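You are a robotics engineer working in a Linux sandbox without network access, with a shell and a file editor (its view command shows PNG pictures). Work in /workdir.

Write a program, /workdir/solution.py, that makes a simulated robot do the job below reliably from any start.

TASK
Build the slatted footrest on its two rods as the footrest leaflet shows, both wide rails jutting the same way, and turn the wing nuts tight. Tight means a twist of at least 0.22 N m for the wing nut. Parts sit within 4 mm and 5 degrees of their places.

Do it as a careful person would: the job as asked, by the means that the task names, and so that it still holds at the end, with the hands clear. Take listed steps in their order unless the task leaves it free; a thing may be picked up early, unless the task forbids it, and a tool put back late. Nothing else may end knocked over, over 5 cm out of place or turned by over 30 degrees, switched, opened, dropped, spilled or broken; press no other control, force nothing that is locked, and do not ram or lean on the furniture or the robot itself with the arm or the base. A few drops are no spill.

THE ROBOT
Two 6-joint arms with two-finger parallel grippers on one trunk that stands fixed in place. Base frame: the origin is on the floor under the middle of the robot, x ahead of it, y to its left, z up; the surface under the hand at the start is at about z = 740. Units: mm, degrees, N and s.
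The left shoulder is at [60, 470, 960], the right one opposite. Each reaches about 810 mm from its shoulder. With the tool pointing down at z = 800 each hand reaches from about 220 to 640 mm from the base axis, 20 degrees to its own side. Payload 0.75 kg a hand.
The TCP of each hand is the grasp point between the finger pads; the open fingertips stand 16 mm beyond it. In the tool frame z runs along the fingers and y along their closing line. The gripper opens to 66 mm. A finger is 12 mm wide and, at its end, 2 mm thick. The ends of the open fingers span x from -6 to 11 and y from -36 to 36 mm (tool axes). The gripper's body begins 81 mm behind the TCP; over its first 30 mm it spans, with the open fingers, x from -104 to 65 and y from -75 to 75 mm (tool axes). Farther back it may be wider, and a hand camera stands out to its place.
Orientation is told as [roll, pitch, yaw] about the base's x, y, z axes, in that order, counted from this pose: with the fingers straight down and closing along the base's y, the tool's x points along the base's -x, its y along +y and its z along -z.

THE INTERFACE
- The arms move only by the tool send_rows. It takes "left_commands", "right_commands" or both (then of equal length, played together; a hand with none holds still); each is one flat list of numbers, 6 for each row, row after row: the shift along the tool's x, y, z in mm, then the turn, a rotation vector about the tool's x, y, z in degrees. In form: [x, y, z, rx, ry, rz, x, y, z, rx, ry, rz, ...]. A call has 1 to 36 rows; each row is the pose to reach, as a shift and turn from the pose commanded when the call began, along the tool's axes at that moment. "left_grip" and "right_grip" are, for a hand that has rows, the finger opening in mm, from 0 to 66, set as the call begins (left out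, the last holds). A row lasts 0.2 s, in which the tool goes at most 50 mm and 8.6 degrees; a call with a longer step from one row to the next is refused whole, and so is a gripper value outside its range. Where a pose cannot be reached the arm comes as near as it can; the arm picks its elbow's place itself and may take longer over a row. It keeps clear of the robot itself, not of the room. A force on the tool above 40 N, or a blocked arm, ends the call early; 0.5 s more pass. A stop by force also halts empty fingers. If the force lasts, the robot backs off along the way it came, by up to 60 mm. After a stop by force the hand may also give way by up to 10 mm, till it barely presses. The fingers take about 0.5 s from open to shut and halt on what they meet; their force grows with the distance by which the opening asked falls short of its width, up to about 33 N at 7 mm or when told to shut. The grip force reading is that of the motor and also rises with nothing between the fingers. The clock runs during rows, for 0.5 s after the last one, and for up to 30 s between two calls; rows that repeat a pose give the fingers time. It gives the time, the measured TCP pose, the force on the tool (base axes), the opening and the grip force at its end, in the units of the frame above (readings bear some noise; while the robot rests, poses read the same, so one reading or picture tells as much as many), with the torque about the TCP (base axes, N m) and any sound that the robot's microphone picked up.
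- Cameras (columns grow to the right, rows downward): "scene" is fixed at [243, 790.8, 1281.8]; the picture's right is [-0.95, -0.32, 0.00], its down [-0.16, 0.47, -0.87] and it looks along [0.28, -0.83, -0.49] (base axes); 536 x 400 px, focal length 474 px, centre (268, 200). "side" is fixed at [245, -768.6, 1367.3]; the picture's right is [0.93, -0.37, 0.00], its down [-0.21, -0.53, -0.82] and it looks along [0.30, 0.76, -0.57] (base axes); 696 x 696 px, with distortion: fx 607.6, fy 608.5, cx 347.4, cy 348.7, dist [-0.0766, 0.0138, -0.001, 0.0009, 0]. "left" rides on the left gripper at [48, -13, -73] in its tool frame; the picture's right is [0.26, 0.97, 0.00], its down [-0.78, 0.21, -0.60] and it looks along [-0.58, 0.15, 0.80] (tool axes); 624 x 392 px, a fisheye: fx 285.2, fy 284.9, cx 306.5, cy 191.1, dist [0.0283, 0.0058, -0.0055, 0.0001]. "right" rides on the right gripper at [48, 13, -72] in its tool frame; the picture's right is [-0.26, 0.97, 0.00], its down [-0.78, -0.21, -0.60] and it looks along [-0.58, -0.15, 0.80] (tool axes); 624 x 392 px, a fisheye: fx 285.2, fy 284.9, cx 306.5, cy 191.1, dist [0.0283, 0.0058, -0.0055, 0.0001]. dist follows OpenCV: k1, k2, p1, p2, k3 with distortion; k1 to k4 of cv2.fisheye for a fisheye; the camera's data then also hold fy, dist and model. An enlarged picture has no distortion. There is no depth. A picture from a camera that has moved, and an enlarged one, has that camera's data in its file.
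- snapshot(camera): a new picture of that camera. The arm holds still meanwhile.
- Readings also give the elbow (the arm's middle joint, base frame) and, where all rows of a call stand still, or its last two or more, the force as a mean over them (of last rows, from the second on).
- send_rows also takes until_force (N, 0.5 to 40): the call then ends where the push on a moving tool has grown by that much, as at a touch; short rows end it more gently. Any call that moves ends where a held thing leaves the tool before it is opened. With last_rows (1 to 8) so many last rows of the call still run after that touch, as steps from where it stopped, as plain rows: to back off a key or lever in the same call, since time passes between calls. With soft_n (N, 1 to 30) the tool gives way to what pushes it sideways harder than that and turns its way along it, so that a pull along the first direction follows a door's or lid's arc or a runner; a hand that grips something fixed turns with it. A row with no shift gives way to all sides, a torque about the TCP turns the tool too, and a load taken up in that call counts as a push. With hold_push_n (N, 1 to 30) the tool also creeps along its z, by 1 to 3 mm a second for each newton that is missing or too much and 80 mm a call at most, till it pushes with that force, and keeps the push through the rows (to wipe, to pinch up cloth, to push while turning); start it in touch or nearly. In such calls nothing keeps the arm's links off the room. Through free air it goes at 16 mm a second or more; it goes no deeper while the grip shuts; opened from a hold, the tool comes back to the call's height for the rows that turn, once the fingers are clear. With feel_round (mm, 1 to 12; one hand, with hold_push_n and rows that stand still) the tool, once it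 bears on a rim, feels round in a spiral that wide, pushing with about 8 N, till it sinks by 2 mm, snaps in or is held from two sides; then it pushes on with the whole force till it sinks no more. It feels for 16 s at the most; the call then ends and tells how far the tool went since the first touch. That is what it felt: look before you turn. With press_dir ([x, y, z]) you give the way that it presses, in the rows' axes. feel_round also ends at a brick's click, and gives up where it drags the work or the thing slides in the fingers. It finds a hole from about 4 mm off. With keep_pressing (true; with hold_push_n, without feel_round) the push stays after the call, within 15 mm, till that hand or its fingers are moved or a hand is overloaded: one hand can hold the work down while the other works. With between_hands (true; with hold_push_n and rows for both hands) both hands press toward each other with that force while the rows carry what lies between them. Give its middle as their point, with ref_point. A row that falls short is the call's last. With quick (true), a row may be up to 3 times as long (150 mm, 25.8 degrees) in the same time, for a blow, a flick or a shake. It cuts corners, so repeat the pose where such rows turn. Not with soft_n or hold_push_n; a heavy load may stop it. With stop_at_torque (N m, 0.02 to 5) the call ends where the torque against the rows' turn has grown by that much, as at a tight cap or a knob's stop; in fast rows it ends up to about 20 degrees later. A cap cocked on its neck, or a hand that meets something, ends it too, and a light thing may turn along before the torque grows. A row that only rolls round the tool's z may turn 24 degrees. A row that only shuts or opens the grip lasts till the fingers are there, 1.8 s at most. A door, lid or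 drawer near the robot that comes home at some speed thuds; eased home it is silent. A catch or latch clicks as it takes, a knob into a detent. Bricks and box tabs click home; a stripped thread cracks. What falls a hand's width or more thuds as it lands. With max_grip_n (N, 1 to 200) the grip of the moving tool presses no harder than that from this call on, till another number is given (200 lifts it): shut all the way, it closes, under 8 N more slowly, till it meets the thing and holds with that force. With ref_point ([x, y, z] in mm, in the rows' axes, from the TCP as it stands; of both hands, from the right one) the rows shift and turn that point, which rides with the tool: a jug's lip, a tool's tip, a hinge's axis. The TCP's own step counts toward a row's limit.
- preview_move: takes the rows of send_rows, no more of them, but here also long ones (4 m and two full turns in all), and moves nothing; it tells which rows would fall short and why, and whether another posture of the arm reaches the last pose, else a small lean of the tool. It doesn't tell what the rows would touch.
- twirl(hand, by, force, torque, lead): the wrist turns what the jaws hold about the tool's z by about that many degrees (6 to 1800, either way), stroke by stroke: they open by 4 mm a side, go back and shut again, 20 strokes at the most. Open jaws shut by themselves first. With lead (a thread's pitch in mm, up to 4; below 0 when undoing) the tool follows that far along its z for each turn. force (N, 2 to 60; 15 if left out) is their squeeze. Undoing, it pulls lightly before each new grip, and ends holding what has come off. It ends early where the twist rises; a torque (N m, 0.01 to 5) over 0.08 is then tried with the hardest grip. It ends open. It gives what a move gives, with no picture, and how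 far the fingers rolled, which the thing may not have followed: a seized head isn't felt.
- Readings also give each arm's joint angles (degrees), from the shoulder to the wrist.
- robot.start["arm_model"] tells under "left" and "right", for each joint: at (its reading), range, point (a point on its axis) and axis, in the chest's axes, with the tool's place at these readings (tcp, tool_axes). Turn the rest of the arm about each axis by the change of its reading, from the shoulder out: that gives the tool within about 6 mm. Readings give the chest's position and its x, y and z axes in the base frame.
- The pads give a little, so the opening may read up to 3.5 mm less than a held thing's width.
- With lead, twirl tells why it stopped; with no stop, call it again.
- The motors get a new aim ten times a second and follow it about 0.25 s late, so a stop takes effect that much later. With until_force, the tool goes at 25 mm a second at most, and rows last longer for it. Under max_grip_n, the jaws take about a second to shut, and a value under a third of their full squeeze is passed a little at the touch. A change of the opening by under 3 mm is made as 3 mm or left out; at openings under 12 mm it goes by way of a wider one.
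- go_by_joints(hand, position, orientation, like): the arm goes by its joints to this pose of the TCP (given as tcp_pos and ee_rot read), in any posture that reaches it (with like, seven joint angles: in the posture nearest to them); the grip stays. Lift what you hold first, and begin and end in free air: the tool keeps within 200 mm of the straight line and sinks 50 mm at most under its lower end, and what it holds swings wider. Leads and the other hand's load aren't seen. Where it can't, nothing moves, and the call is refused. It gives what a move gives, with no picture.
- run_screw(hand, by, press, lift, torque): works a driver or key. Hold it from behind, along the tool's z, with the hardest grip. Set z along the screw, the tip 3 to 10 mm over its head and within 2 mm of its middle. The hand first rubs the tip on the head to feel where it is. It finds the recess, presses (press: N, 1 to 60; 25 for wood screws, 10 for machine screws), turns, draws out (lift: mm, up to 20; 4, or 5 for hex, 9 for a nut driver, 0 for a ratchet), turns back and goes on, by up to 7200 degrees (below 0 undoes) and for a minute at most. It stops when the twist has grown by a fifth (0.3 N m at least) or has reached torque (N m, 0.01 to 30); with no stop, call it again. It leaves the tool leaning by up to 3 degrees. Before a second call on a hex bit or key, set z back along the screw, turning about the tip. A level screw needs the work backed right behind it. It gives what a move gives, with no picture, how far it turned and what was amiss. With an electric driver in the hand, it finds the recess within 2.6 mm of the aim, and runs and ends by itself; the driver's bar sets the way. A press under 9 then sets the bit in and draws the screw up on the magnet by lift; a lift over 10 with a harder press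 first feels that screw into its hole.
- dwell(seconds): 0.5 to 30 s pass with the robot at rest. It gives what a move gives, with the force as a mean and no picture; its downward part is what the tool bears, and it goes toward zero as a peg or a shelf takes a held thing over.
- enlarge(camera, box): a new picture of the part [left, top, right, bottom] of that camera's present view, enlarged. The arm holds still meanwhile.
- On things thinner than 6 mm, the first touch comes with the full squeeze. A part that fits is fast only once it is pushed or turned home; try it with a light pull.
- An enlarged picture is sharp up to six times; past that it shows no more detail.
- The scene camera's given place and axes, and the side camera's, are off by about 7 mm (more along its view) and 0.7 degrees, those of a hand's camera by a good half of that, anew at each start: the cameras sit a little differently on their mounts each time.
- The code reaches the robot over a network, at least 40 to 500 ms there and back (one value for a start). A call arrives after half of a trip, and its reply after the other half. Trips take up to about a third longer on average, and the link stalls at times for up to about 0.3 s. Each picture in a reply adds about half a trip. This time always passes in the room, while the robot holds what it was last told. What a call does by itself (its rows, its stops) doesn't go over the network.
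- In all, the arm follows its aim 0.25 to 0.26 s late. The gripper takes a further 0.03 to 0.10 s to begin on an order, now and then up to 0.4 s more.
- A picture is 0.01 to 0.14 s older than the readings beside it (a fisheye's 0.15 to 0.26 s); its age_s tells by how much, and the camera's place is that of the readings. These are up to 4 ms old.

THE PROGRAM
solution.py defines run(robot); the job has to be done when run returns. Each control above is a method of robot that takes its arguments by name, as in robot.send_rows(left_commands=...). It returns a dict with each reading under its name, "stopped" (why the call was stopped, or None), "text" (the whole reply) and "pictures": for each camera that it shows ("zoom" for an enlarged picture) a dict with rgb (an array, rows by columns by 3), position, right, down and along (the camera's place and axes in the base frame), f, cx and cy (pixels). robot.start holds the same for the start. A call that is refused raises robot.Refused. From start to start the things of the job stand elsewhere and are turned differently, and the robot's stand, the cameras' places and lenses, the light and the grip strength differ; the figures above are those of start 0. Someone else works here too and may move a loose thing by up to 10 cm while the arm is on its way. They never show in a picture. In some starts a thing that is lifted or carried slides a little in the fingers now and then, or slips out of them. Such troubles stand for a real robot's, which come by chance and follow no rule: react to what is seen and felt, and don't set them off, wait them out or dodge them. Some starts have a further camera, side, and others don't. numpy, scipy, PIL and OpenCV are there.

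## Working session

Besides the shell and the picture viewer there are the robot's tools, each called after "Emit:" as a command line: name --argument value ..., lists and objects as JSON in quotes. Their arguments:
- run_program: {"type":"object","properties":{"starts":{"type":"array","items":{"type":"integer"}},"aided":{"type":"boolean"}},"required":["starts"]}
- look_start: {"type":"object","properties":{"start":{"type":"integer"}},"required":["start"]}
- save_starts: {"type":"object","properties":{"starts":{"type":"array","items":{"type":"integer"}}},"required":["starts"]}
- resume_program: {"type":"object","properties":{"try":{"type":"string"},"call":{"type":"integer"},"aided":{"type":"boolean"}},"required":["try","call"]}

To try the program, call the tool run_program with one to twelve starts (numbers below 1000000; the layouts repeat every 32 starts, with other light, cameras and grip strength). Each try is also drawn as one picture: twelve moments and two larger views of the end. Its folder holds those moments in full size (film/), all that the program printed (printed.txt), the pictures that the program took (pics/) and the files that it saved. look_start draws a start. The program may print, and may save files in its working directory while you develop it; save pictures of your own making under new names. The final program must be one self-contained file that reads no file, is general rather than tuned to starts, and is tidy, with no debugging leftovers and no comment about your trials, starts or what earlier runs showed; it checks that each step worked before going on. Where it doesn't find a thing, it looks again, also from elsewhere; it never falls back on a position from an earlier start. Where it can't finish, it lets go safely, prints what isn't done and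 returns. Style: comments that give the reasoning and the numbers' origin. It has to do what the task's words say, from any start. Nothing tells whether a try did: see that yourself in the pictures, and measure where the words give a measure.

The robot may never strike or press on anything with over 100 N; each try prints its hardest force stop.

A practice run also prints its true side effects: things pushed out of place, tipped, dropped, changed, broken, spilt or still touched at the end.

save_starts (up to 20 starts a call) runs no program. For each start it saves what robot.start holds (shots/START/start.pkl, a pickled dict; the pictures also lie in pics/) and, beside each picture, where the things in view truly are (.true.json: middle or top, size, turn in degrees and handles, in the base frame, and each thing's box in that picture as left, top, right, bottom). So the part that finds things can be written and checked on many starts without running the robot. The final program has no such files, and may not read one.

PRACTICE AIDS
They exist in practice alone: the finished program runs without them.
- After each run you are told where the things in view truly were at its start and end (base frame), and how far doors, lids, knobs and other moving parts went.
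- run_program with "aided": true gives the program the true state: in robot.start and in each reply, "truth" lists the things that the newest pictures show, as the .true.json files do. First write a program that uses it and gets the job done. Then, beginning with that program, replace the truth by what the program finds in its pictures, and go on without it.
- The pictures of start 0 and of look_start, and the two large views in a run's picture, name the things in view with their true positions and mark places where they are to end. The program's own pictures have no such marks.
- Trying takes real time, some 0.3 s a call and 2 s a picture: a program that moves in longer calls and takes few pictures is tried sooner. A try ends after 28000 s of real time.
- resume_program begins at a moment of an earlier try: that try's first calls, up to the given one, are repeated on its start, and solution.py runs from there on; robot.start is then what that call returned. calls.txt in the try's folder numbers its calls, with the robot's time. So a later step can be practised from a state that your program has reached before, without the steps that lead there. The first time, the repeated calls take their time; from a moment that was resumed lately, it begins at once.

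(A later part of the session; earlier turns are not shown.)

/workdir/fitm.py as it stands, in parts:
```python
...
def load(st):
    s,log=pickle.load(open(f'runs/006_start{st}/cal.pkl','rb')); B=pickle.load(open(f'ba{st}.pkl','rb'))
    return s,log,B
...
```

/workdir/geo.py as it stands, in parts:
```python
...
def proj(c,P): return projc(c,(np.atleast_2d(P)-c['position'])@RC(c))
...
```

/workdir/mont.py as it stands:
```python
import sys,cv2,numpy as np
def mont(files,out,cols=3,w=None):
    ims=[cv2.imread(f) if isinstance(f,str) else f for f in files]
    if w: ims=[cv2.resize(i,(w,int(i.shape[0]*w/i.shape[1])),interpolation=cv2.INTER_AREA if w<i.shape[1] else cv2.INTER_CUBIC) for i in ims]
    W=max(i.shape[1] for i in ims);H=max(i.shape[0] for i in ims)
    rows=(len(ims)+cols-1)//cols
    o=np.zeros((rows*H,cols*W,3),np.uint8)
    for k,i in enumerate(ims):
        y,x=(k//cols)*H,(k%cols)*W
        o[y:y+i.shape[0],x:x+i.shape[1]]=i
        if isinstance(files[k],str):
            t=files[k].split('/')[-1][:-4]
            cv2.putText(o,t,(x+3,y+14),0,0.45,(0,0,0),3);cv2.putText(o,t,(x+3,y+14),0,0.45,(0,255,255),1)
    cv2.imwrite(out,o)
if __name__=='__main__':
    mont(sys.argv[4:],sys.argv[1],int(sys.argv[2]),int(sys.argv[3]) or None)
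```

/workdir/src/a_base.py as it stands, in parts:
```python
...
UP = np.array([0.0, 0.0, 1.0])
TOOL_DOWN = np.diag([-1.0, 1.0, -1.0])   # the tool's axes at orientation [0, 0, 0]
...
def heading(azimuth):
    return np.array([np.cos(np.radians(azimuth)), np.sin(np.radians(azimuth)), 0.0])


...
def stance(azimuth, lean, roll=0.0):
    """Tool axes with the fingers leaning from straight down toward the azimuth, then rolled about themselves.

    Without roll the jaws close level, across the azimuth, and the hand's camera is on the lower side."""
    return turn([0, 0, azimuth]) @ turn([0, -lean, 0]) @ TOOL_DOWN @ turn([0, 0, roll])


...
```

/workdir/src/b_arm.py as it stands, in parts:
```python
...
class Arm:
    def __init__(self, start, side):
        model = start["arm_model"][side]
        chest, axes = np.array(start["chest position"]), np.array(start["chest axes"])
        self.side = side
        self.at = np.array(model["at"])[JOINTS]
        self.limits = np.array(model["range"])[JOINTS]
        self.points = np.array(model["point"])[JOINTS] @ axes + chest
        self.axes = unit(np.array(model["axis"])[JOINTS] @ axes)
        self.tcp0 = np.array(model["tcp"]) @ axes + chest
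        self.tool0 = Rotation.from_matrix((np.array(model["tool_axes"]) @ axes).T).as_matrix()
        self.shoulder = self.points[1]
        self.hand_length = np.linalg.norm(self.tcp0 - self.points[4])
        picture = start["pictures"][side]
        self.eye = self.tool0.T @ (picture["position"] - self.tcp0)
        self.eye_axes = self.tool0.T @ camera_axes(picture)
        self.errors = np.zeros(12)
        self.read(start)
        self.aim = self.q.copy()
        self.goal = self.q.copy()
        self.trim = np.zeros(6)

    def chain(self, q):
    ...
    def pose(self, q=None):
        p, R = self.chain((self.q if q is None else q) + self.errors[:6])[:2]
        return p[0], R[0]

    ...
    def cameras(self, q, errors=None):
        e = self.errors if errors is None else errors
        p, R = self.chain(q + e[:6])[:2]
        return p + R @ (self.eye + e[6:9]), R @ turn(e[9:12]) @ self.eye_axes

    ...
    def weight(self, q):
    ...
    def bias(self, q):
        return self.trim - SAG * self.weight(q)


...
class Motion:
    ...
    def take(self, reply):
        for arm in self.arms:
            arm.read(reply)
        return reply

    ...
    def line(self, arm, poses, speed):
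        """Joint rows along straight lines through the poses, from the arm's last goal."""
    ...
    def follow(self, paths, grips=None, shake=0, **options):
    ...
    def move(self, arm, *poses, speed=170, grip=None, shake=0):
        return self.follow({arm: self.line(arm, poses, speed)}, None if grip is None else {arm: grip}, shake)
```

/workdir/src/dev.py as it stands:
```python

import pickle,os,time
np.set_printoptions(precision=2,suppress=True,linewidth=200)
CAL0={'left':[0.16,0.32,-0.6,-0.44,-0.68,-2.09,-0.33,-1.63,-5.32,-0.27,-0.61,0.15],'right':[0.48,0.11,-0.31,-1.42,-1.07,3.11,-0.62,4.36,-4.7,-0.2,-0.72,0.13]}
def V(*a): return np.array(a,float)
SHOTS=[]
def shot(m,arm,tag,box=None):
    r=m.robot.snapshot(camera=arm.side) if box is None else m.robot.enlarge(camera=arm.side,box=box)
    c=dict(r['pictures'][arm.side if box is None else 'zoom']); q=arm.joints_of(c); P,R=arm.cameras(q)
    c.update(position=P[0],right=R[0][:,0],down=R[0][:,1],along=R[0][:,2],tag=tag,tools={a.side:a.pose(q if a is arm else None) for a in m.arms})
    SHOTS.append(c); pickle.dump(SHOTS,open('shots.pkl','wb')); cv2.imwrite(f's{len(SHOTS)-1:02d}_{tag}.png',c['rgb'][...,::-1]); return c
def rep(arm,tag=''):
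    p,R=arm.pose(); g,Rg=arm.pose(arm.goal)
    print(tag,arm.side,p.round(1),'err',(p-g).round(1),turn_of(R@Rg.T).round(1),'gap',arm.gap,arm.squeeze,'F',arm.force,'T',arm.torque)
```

View /workdir/v/a.png

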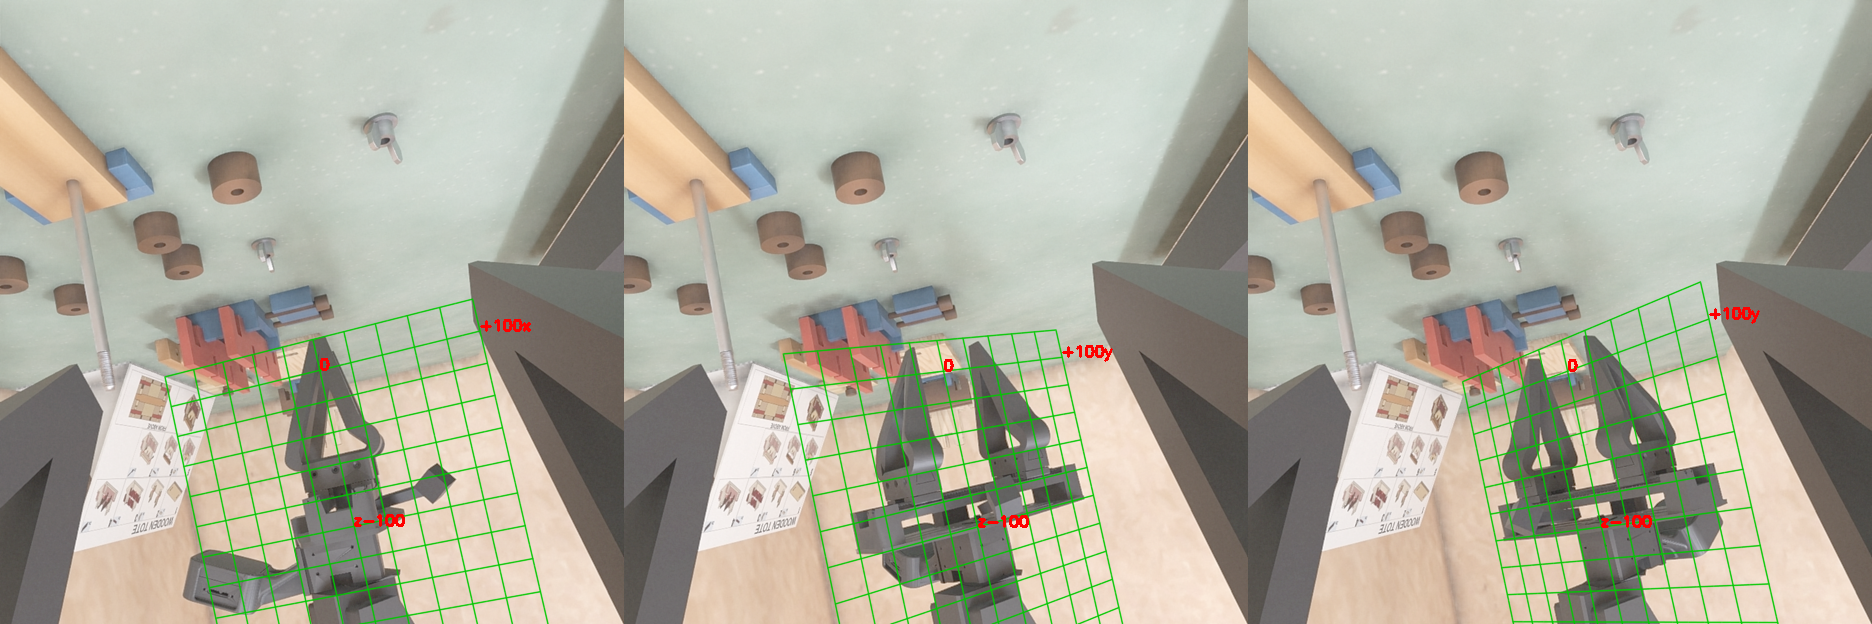

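```bash
cd /workdir; cat >> src/b_arm.py <<'E'

    def sync(self, arm):
        """Gives the arm an absolute aim where it stands, so that its aim is known again."""
        arm.goal = arm.q.copy()
        arm.aim = arm.q + arm.bias(arm.q)[0]
        p, R = (a[0] for a in arm.chain(arm.aim)[:2])
        angles = Rotation.from_matrix(R @ TOOL_DOWN).as_euler("xyz", degrees=True)
        self.take(self.robot.go_by_joints(hand=arm.side, position=p.tolist(), orientation=angles.tolist(),
                                          like=np.insert(arm.aim, 2, 0.0).tolist()))
E
cat >> src/dev.py <<'E'
def fish(c,P):
    X=(np.atleast_2d(P)-c['position'])@np.c_[c['right'],c['down'],c['along']]
    r=np.hypot(X[:,0],X[:,1])+1e-9; th=np.arctan2(r,X[:,2]); k=c['dist']; t2=th*th
    s=th*(1+t2*(k[0]+t2*(k[1]+t2*(k[2]+t2*k[3]))))/r
    return np.c_[c['cx']+c['f']*X[:,0]*s,c['cy']+c['fy']*X[:,1]*s]
def boxat(m,arm,P,half):
    c=dict(m.robot.start['pictures'][arm.side]); p,R=arm.cameras(arm.q); c.update(position=p[0],right=R[0][:,0],down=R[0][:,1],along=R[0][:,2])
    u,v=fish(c,P)[0]; return [int(max(0,u-half)),int(max(0,v-half)),int(min(624,u+half)),int(min(392,v+half))]
E
cat src/a_base.py src/b_arm.py src/dev.py - > solution.py <<'E'
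def run(robot):
    m=Motion(robot); L,R=m.arms
    for a in m.arms: a.errors=np.array(CAL0[a.side]); m.sync(a)
    for p,az,th in[((300,300,1000),0,0),((560,280,1000),-20,25),((640,280,860),-20,35),((400,250,840),-30,10),((547,140,950),-34,25)]:
        m.follow({L:m.line(L,[(V(*p),stance(az,th))],170),R:m.line(R,[(V(p[0],-p[1],p[2]),stance(-az,th))],170)},shake=22)
        for a in m.arms: print(a.side,p,'lag',a.aim-a.q,'tau',a.weight(a.q)[0,[1,2,4]],'err',a.pose()[0]-a.pose(a.goal)[0])
    m.move(R,(V(400,-200,980),stance(90,25)))
    m.move(L,(V(420,170,900),stance(0,0)),grip=46)
    m.move(R,(V(410,-130,950),stance(90,60)))
    for roll in(0,90):
        m.move(L,(V(420,170,900),stance(roll,0)))
        shot(m,R,'hand',boxat(m,R,V(420,170,985),85))
        shot(m,R,'handtip',boxat(m,R,V(420,170,910),35))
    S=V(457,208,750); Rg=stance(-33,20); g=S-Rg@V(2,0,8)
    m.move(L,(g+50*UP,Rg),shake=22,grip=52); rep(L,'hover'); L.trim+=L.goal-L.q
    shot(m,L,'hover')
    m.move(L,(g+3*UP,Rg),speed=60); rep(L,'down'); shot(m,L,'down')
    m.move(L,(g+3*UP,Rg),grip=0); rep(L,'shut'); shot(m,L,'shut'); shot(m,L,'shut',boxat(m,L,S,100))
    m.move(L,(g+175*UP,Rg)); rep(L,'up')
    T=V(547,140,895); g=T+15*UP-Rg@V(2,0,8)+3*UP
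    m.move(L,(g+10*UP-30*heading(-33),Rg),(g-30*heading(-33),Rg),shake=22); rep(L,'back'); L.trim+=L.goal-L.q; shot(m,L,'back')
    m.move(L,(g+30*heading(57),Rg),shake=22); rep(L,'side'); L.trim+=L.goal-L.q; shot(m,L,'side')
    m.move(R,(V(440,20,900),stance(45,50)))
    m.move(L,(g,Rg),shake=22); rep(L,'over'); shot(m,L,'over'); shot(m,R,'over',boxat(m,R,T+10*UP,50))
    m.move(L,(g-25*UP,Rg),speed=15); rep(L,'in'); shot(m,R,'in',boxat(m,R,T+10*UP,50))
    m.move(L,(g-25*UP,Rg),grip=52); rep(L,'open'); shot(m,R,'open')
E
cat > grid.py <<'E'
import pickle,sys
from geo import *; from mont import mont
S=pickle.load(open(sys.argv[1]+'/shots.pkl','rb')); out=[]
for c in S:
    if not c['tag'].startswith('hand'): continue
    p,R=c['tools']['left']; v=R.T@(c['position']-p); ax=1 if abs(v[0])>abs(v[1]) else 0; e=np.eye(3)[ax]; print(v)
    (a0,a1,z0,z1,k,st)=(-120,120,-210,30,2.4,20) if c['tag']=='hand' else (-50,50,-70,30,5.76,10)
    a,z=np.meshgrid(np.arange(a0,a1,1/k),np.arange(z0,z1,1/k)); uv=proj(c,p+(a.reshape(-1,1)*e+z.reshape(-1,1)*[0,0,1])@R.T).astype('f4').reshape(a.shape+(2,))
    im=cv2.remap((255*(c['rgb'][...,::-1]/255)**.6).astype(np.uint8),uv[...,0],uv[...,1],cv2.INTER_LINEAR); o=im.copy()
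    for t in range(-200,121,st):
        u=int((t-a0)*k);w=int((t-z0)*k); cv2.line(o,(u,0),(u,600),(0,200,0)); cv2.line(o,(0,w),(600,w),(0,200,0))
    im=cv2.addWeighted(im,.6,o,.4,0)
    for t in range(-200,121,st*2): cv2.putText(im,f'{t}'+'xy'[ax],(int((t-a0)*k)-10,570),0,.45,(0,0,255)); cv2.putText(im,f'{t}',(0,int((t-z0)*k)+4),0,.45,(0,0,255))
    out.append(im)
mont(out,'v/a.png',2)
E
```

```text
(no output)
```

Emit:
run_program --starts '[0]'

```text
start 0: the program ran to its end; ended at 102 s after 37 calls; force stops 0; side effects: none; picture: runs/012_start0/film.png
truly, at the start (base frame, mm): round spacer middle [457.0, 208.0, 750.0], turned 80.0 degrees; round spacer middle [542.0, 327.0, 750.0], turned 96.0 degrees; footrest slat middle [517.0, -174.0, 750.0], turned 177.0 degrees; round spacer middle [650.0, 166.0, 750.0], turned 105.0 degrees; round spacer middle [537.0, 258.0, 750.0], turned 115.0 degrees; footrest slat middle [679.0, -246.0, 750.0], turned -177.0 degrees; round spacer middle [678.0, 258.0, 750.0], turned 101.0 degrees; round spacer middle [664.0, 348.0, 750.0], turned 115.0 degrees; wide beech rail middle [593.0, -362.0, 750.0], turned -178.0 degrees; wing nut middle [349.0, 209.0, 752.0], turned 120.0 degrees; wing nut middle [468.0, 355.0, 752.0], turned 92.0 degrees; rail with two rods middle [557.0, 30.0, 817.0], turned -90.0 degrees; locking peg middle [469.0, 526.0, 760.0], turned 90.0 degrees; peg rest middle [472.0, 550.0, 750.0], turned -90.0 degrees; locking peg middle [469.0, 574.0, 760.0], turned 90.0 degrees
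truly, at the end (base frame, mm): round spacer middle [484.0, -7.0, 750.0], turned -71.0 degrees; round spacer middle [542.0, 327.0, 750.0], turned 96.0 degrees; footrest slat middle [517.0, -174.0, 750.0], turned 177.0 degrees; round spacer middle [650.0, 166.0, 750.0], turned 105.0 degrees; round spacer middle [537.0, 258.0, 750.0], turned 115.0 degrees; footrest slat middle [679.0, -246.0, 750.0], turned -177.0 degrees; round spacer middle [678.0, 258.0, 750.0], turned 101.0 degrees; round spacer middle [664.0, 348.0, 750.0], turned 115.0 degrees; wide beech rail middle [593.0, -362.0, 750.0], turned -178.0 degrees; wing nut middle [349.0, 209.0, 752.0], turned 120.0 degrees; wing nut middle [468.0, 355.0, 752.0], turned 92.0 degrees; rail with two rods middle [557.0, 30.0, 817.0], turned -90.0 degrees; footrest leaflet middle [813.0, 93.0, 873.0], turned -90.0 degrees; locking peg middle [469.0, 526.0, 760.0], turned 90.0 degrees; peg rest middle [472.0, 550.0, 750.0], turned -90.0 degrees
left (300, 300, 1000) lag [ 0.11 -0.44 -0.53  0.06 -0.07  0.13] tau [ 3.33  3.34 -0.01] err [0.1  0.87 0.19]
right (300, 300, 1000) lag [ 0.06 -0.43 -0.51  0.07  0.08 -0.02] tau [ 3.35  3.34 -0.01] err [ 0.44 -0.38  0.32]
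left (560, 280, 1000) lag [ 0.06 -1.17 -0.78 -0.12  0.24  0.19] tau [6.67 3.66 0.26] err [ 0.27  0.12 -2.72]
right (560, 280, 1000) lag [ 0.14 -1.06 -0.63  0.06  0.03  0.29] tau [6.69 3.66 0.26] err [ 0.6  -1.38 -0.95]
left (640, 280, 860) lag [-0.03 -1.32 -0.7  -0.    0.01  0.08] tau [7.91 3.4  0.36] err [-0.93 -0.01 -2.43]
right (640, 280, 860) lag [-0.   -1.5  -0.4  -0.27  0.02  0.36] tau [7.94 3.4  0.36] err [ 0.22  0.55 -2.37]
left (400, 250, 840) lag [ 0.01 -0.83 -0.43  0.28 -0.13 -0.18] tau [5.47 2.71 0.1 ] err [-0.03  0.9  -0.22]
right (400, 250, 840) lag [ 0.09 -1.   -0.4  -0.15  0.03  0.23] tau [5.51 2.7  0.1 ] err [ 0.1  -0.33 -1.18]
left (547, 140, 950) lag [-0.06 -1.23 -0.73  0.24  0.21 -0.28] tau [7.74 3.64 0.26] err [ 0.17  0.02 -1.53]
right (547, 140, 950) lag [-0.1  -1.2  -0.6   0.03  0.08  0.02] tau [7.75 3.64 0.26] err [-0.33  0.95 -0.49]
hover left [455.5 209.3 808.5] err [-0.8  0.9  0.3] [ 0.   0.  -0.1] gap 52.0 0.0 F [-1.4  1.7 -1. ] T [-0.09 -0.04  0.05]
down left [455.2 208.  758.8] err [-1.1 -0.5 -2.4] [0.2 0.3 0.2] gap 52.0 0.0 F [-3.4  1.8 -1.3] T [-0.04 -0.11 -0.07]
shut left [455.4 207.7 759.1] err [-0.9 -0.8 -2.1] [0.1 0.3 0.2] gap 32.3 32.8 F [-1.85  0.97 -0.19] T [ 0.08  0.12 -0.05]
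up left [457.4 206.8 932.6] err [ 1.1 -1.7 -0.6] [0.1 0.1 0.3] gap 32.3 32.8 F [-2.3  1.3 -2.5] T [-0.11 -0.06  0.05]
back left [522.1 156.9 919.5] err [ 1.   0.1 -1.7] [ 0.2 -0.   0.2] gap 32.3 32.4 F [ 0.1 -0.2 -1.2] T [-0.02  0.01 -0.01]
side left [562.2 164.5 920.6] err [-0.4 -1.2 -0.6] [-0.   0.1 -0.2] gap 32.3 32.1 F [-1.1  0.6 -2.8] T [-0.05 -0.16 -0.01]
over left [546.1 140.2 921. ] err [-0.1 -0.2 -0.2] [-0.1 -0.1  0.1] gap 32.3 32.8 F [ 4.1 -3.2 -1.4] T [ 0.03 -0.19 -0.02]
in left [551.6 139.2 914.2] err [ 5.3 -1.3 18. ] [-1.1 -1.6  0.2] gap 32.3 32.7 F [ 0.5 -0.9 10.2] T [ 0.02 -0.04  0.  ]
open left [549.6 138.7 909.7] err [ 3.3 -1.8 13.5] [-0.9 -1.2  0.2] gap 52.4 0.1 F [ 0.87 -0.63  3.55] T [-0.04  0.01 -0.03]
```

```bash
cd /workdir; D=$(ls -d runs/*_start0 | tail -1); head -11 $D/printed.txt; python3 grid.py $D; python3 mont.py v/b.png 4 450 $(ls $D/s??_*.png | tail -n +5)
```

```text
left (300, 300, 1000) lag [ 0.11 -0.44 -0.53  0.06 -0.07  0.13] tau [ 3.33  3.34 -0.01] err [0.1  0.87 0.19]
right (300, 300, 1000) lag [ 0.06 -0.43 -0.51  0.07  0.08 -0.02] tau [ 3.35  3.34 -0.01] err [ 0.44 -0.38  0.32]
left (560, 280, 1000) lag [ 0.06 -1.17 -0.78 -0.12  0.24  0.19] tau [6.67 3.66 0.26] err [ 0.27  0.12 -2.72]
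right (560, 280, 1000) lag [ 0.14 -1.06 -0.63  0.06  0.03  0.29] tau [6.69 3.66 0.26] err [ 0.6  -1.38 -0.95]
left (640, 280, 860) lag [-0.03 -1.32 -0.7  -0.    0.01  0.08] tau [7.91 3.4  0.36] err [-0.93 -0.01 -2.43]
right (640, 280, 860) lag [-0.   -1.5  -0.4  -0.27  0.02  0.36] tau [7.94 3.4  0.36] err [ 0.22  0.55 -2.37]
left (400, 250, 840) lag [ 0.01 -0.83 -0.43  0.28 -0.13 -0.18] tau [5.47 2.71 0.1 ] err [-0.03  0.9  -0.22]
right (400, 250, 840) lag [ 0.09 -1.   -0.4  -0.15  0.03  0.23] tau [5.51 2.7  0.1 ] err [ 0.1  -0.33 -1.18]
left (547, 140, 950) lag [-0.06 -1.23 -0.73  0.24  0.21 -0.28] tau [7.74 3.64 0.26] err [ 0.17  0.02 -1.53]
right (547, 140, 950) lag [-0.1  -1.2  -0.6   0.03  0.08  0.02] tau [7.75 3.64 0.26] err [-0.33  0.95 -0.49]
hover left [455.5 209.3 808.5] err [-0.8  0.9  0.3] [ 0.   0.  -0.1] gap 52.0 0.0 F [-1.4  1.7 -1. ] T [-0.09 -0.04  0.05]
[  25.87928305 -392.115541    -44.00681037]
[  25.87964303 -392.11552082  -44.00637341]
[391.92994591  24.79289825 -43.77092146]
[391.93007221  24.79334251 -43.77030648]
```

View /workdir/v/a.png

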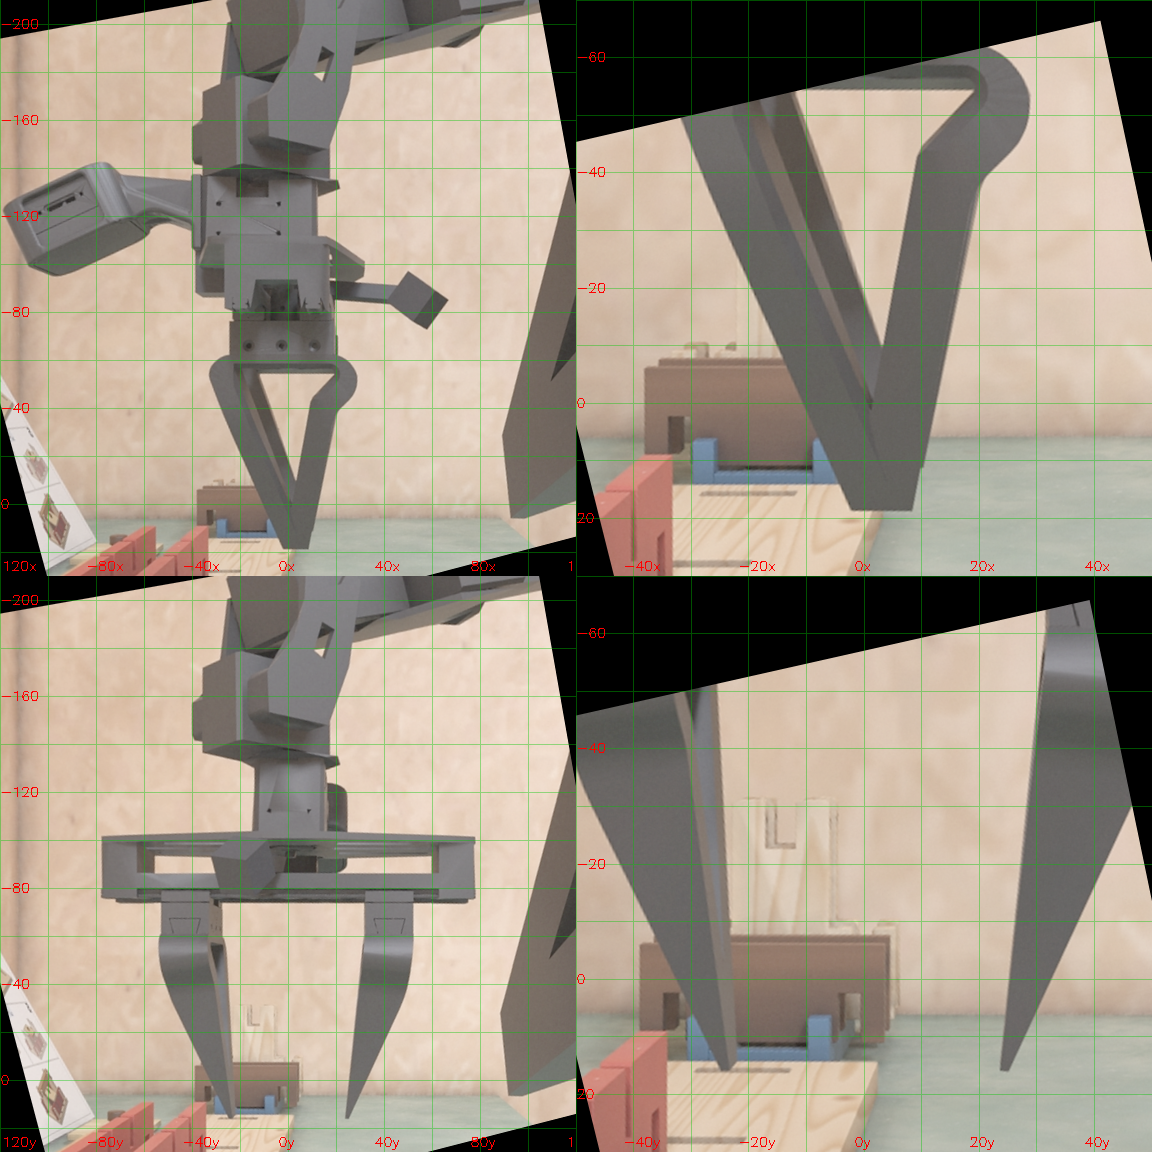

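View /workdir/v/b.png

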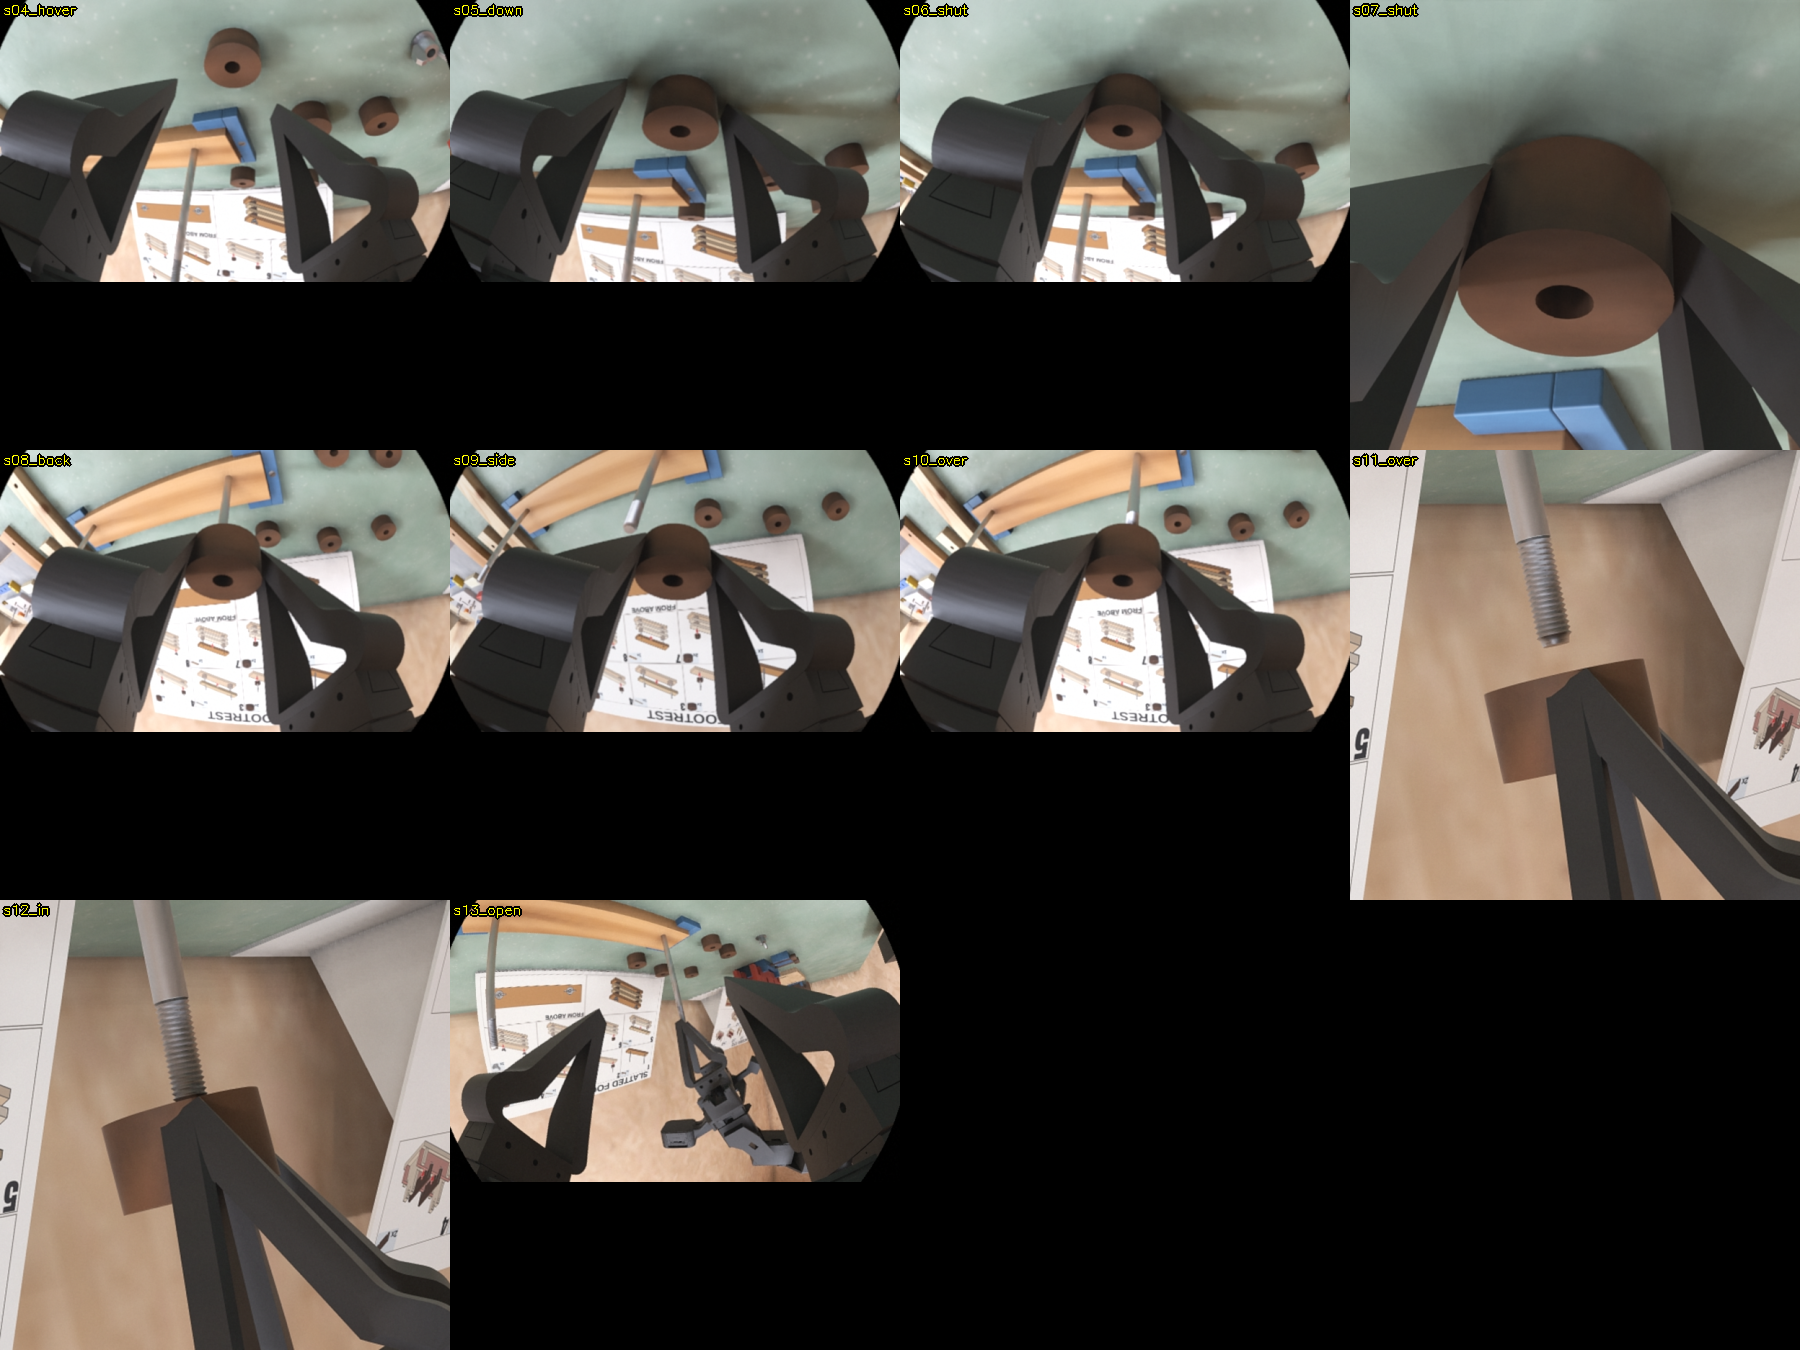

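```bash
cd /workdir; sed -i 's/^SAG = .*/SAG = np.array([0.0, 0.165, 0.17, 0.0, 0.0, 0.0])/' src/b_arm.py
cat >> src/dev.py <<'E'
def txt(r):
    print('   >',r.get('stopped'),[l for l in r['text'].split('\n') if not l.startswith(('left','right','chest'))])
def save(m,name='state'):
    pickle.dump({a.side:a.__dict__ for a in m.arms},open(name+'.pkl','wb')); print('saved',name,'clock',m.clock)
def load(m,f):
    d=pickle.load(open('/workdir/runs/'+f+'.pkl','rb'))
    for a in m.arms: a.__dict__.update(d[a.side])
_take=Motion.take
def take(self,r): self.clock=r['clock']; self.last=r; return _take(self,r)
Motion.take=take
E
cat src/a_base.py src/b_arm.py src/dev.py - > solution.py <<'E'
def run(robot):
    m=Motion(robot); L,R=m.arms
    for a in m.arms: a.errors=np.array(CAL0[a.side]); m.sync(a)
    S=V(349,209,749); Rg=stance(-60,8); G=V(3,0,11); g=S-Rg@G
    m.move(R,(V(300,-50,900),stance(80,30)),(V(330,110,800),stance(85,55)))
    shot(m,R,'nut',boxat(m,R,S,50))
    m.move(R,(V(300,20,900),stance(80,30)))
    m.move(L,(g+40*UP,Rg),shake=22,grip=36); rep(L,'hover'); L.trim+=L.goal-L.q
    shot(m,L,'hover',boxat(m,L,S,60))
    m.move(L,(g,Rg),speed=40); rep(L,'down')
    m.move(L,(g,Rg),grip=0); rep(L,'shut'); shot(m,L,'shut',boxat(m,L,S,80))
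    m.move(L,(g+175*UP,Rg)); rep(L,'up')
    Rg=stance(-34,8); T=V(547,140,895); g=T+9*UP-Rg@G+4*UP
    m.move(R,(V(440,20,900),stance(45,50)))
    m.move(L,(g+10*UP,Rg),(g,Rg),shake=22); L.trim+=L.goal-L.q; m.move(L,(g,Rg),shake=22); rep(L,'over'); shot(m,L,'over',boxat(m,L,T,80)); shot(m,R,'over',boxat(m,R,T+10*UP,50))
    save(m)
    r=m.take(robot.send_rows(left_commands=[0.]*6*10,hold_push_n=4,feel_round=4,press_dir=(Rg.T@-UP).tolist())); txt(r); rep(L,'feel'); shot(m,R,'feel',boxat(m,R,T+10*UP,50)); shot(m,L,'feel',boxat(m,L,T,80))
E
```

```text
(no output)
```

Emit:
run_program --starts '[0]'

```text
start 0: the program ran to its end; ended at 53 s after 19 calls; force stops 0; side effects: foot nut1 is still touched; picture: runs/013_start0/film.png
truly, at the start (base frame, mm): round spacer middle [457.0, 208.0, 750.0], turned 80.0 degrees; round spacer middle [542.0, 327.0, 750.0], turned 96.0 degrees; footrest slat middle [517.0, -174.0, 750.0], turned 177.0 degrees; round spacer middle [650.0, 166.0, 750.0], turned 105.0 degrees; round spacer middle [537.0, 258.0, 750.0], turned 115.0 degrees; footrest slat middle [679.0, -246.0, 750.0], turned -177.0 degrees; round spacer middle [678.0, 258.0, 750.0], turned 101.0 degrees; round spacer middle [664.0, 348.0, 750.0], turned 115.0 degrees; wide beech rail middle [593.0, -362.0, 750.0], turned -178.0 degrees; wing nut middle [349.0, 209.0, 752.0], turned 120.0 degrees; wing nut middle [468.0, 355.0, 752.0], turned 92.0 degrees; rail with two rods middle [557.0, 30.0, 817.0], turned -90.0 degrees; locking peg middle [469.0, 526.0, 760.0], turned 90.0 degrees; peg rest middle [472.0, 550.0, 750.0], turned -90.0 degrees; locking peg middle [469.0, 574.0, 760.0], turned 90.0 degrees
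truly, at the end (base frame, mm): round spacer middle [457.0, 208.0, 750.0], turned 80.0 degrees; round spacer middle [542.0, 327.0, 750.0], turned 96.0 degrees; footrest slat middle [517.0, -174.0, 750.0], turned 177.0 degrees; round spacer middle [650.0, 166.0, 750.0], turned 105.0 degrees; round spacer middle [537.0, 258.0, 750.0], turned 115.0 degrees; footrest slat middle [679.0, -246.0, 750.0], turned -177.0 degrees; round spacer middle [678.0, 258.0, 750.0], turned 101.0 degrees; round spacer middle [664.0, 348.0, 750.0], turned 115.0 degrees; wide beech rail middle [593.0, -362.0, 750.0], turned -178.0 degrees; wing nut middle [548.0, 139.0, 900.0], turned 146.0 degrees; wing nut middle [468.0, 355.0, 752.0], turned 92.0 degrees; rail with two rods middle [557.0, 29.0, 818.0], turned -90.0 degrees; footrest leaflet middle [813.0, 93.0, 873.0], turned -90.0 degrees; locking peg middle [469.0, 526.0, 760.0], turned 90.0 degrees; peg rest middle [472.0, 550.0, 750.0], turned -90.0 degrees
hover left [349.7 207.8 800.1] err [ 0.   0.  -0.2] [ 0. -0. -0.] gap 36.0 0.1 F [ 0.9  0.5 -2.4] T [-0.06 -0.1  -0.02]
down left [351.3 206.3 761.7] err [ 1.6 -1.4  1.4] [-0.2 -0.3 -0.1] gap 36.0 0.0 F [ 2.6 -1.4 -1.7] T [-0.07 -0.1  -0.06]
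shut left [351.2 206.5 761.7] err [ 1.5 -1.2  1.4] [-0.2 -0.2 -0.1] gap 14.8 33.0 F [ 1.47 -1.33 -0.14] T [ 0.01 -0.03 -0.03]
up left [351.4 207.9 935.4] err [1.7 0.2 0.1] [ 0.  -0.   0.2] gap 14.8 31.9 F [ 1.4 -1.3  0. ] T [0.06 0.2  0.01]
over left [549.2 139.7 919.6] err [1.  0.5 0.3] [-0.2 -0.4 -0.1] gap 14.8 33.3 F [11.3 -7.5  1. ] T [0.18 0.14 0.  ]
saved state clock 40.8
   > stopped in row 10 (left hand): it sank and bears again, or is held from two sides; the commanded pose is now the measured one ['clock: 51.4', 'the left tool went since the first touch: [3.8, -1.4, -7.2]', 'stopped in row 10 (left hand): it sank and bears again, or is held from two sides; the commanded pose is now the measured one']
feel left [552.7 138.3 908.9] err [  4.5  -0.9 -10.4] [-0.9 -1.2  0.5] gap 14.8 32.7 F [ 1.03 -0.54  6.46] T [-0.26 -0.1  -0.02]
```

```bash
cd /workdir; D=$(ls -d runs/*_start0 | tail -1); python3 mont.py v/b.png 4 450 $(ls $D/s??_*.png); tail -5 $D/calls.txt
```

```text
15 41.2 s enlarge
16 41.9 s enlarge
17 51.4 s send_rows
18 51.8 s enlarge
19 52.4 s enlarge
```

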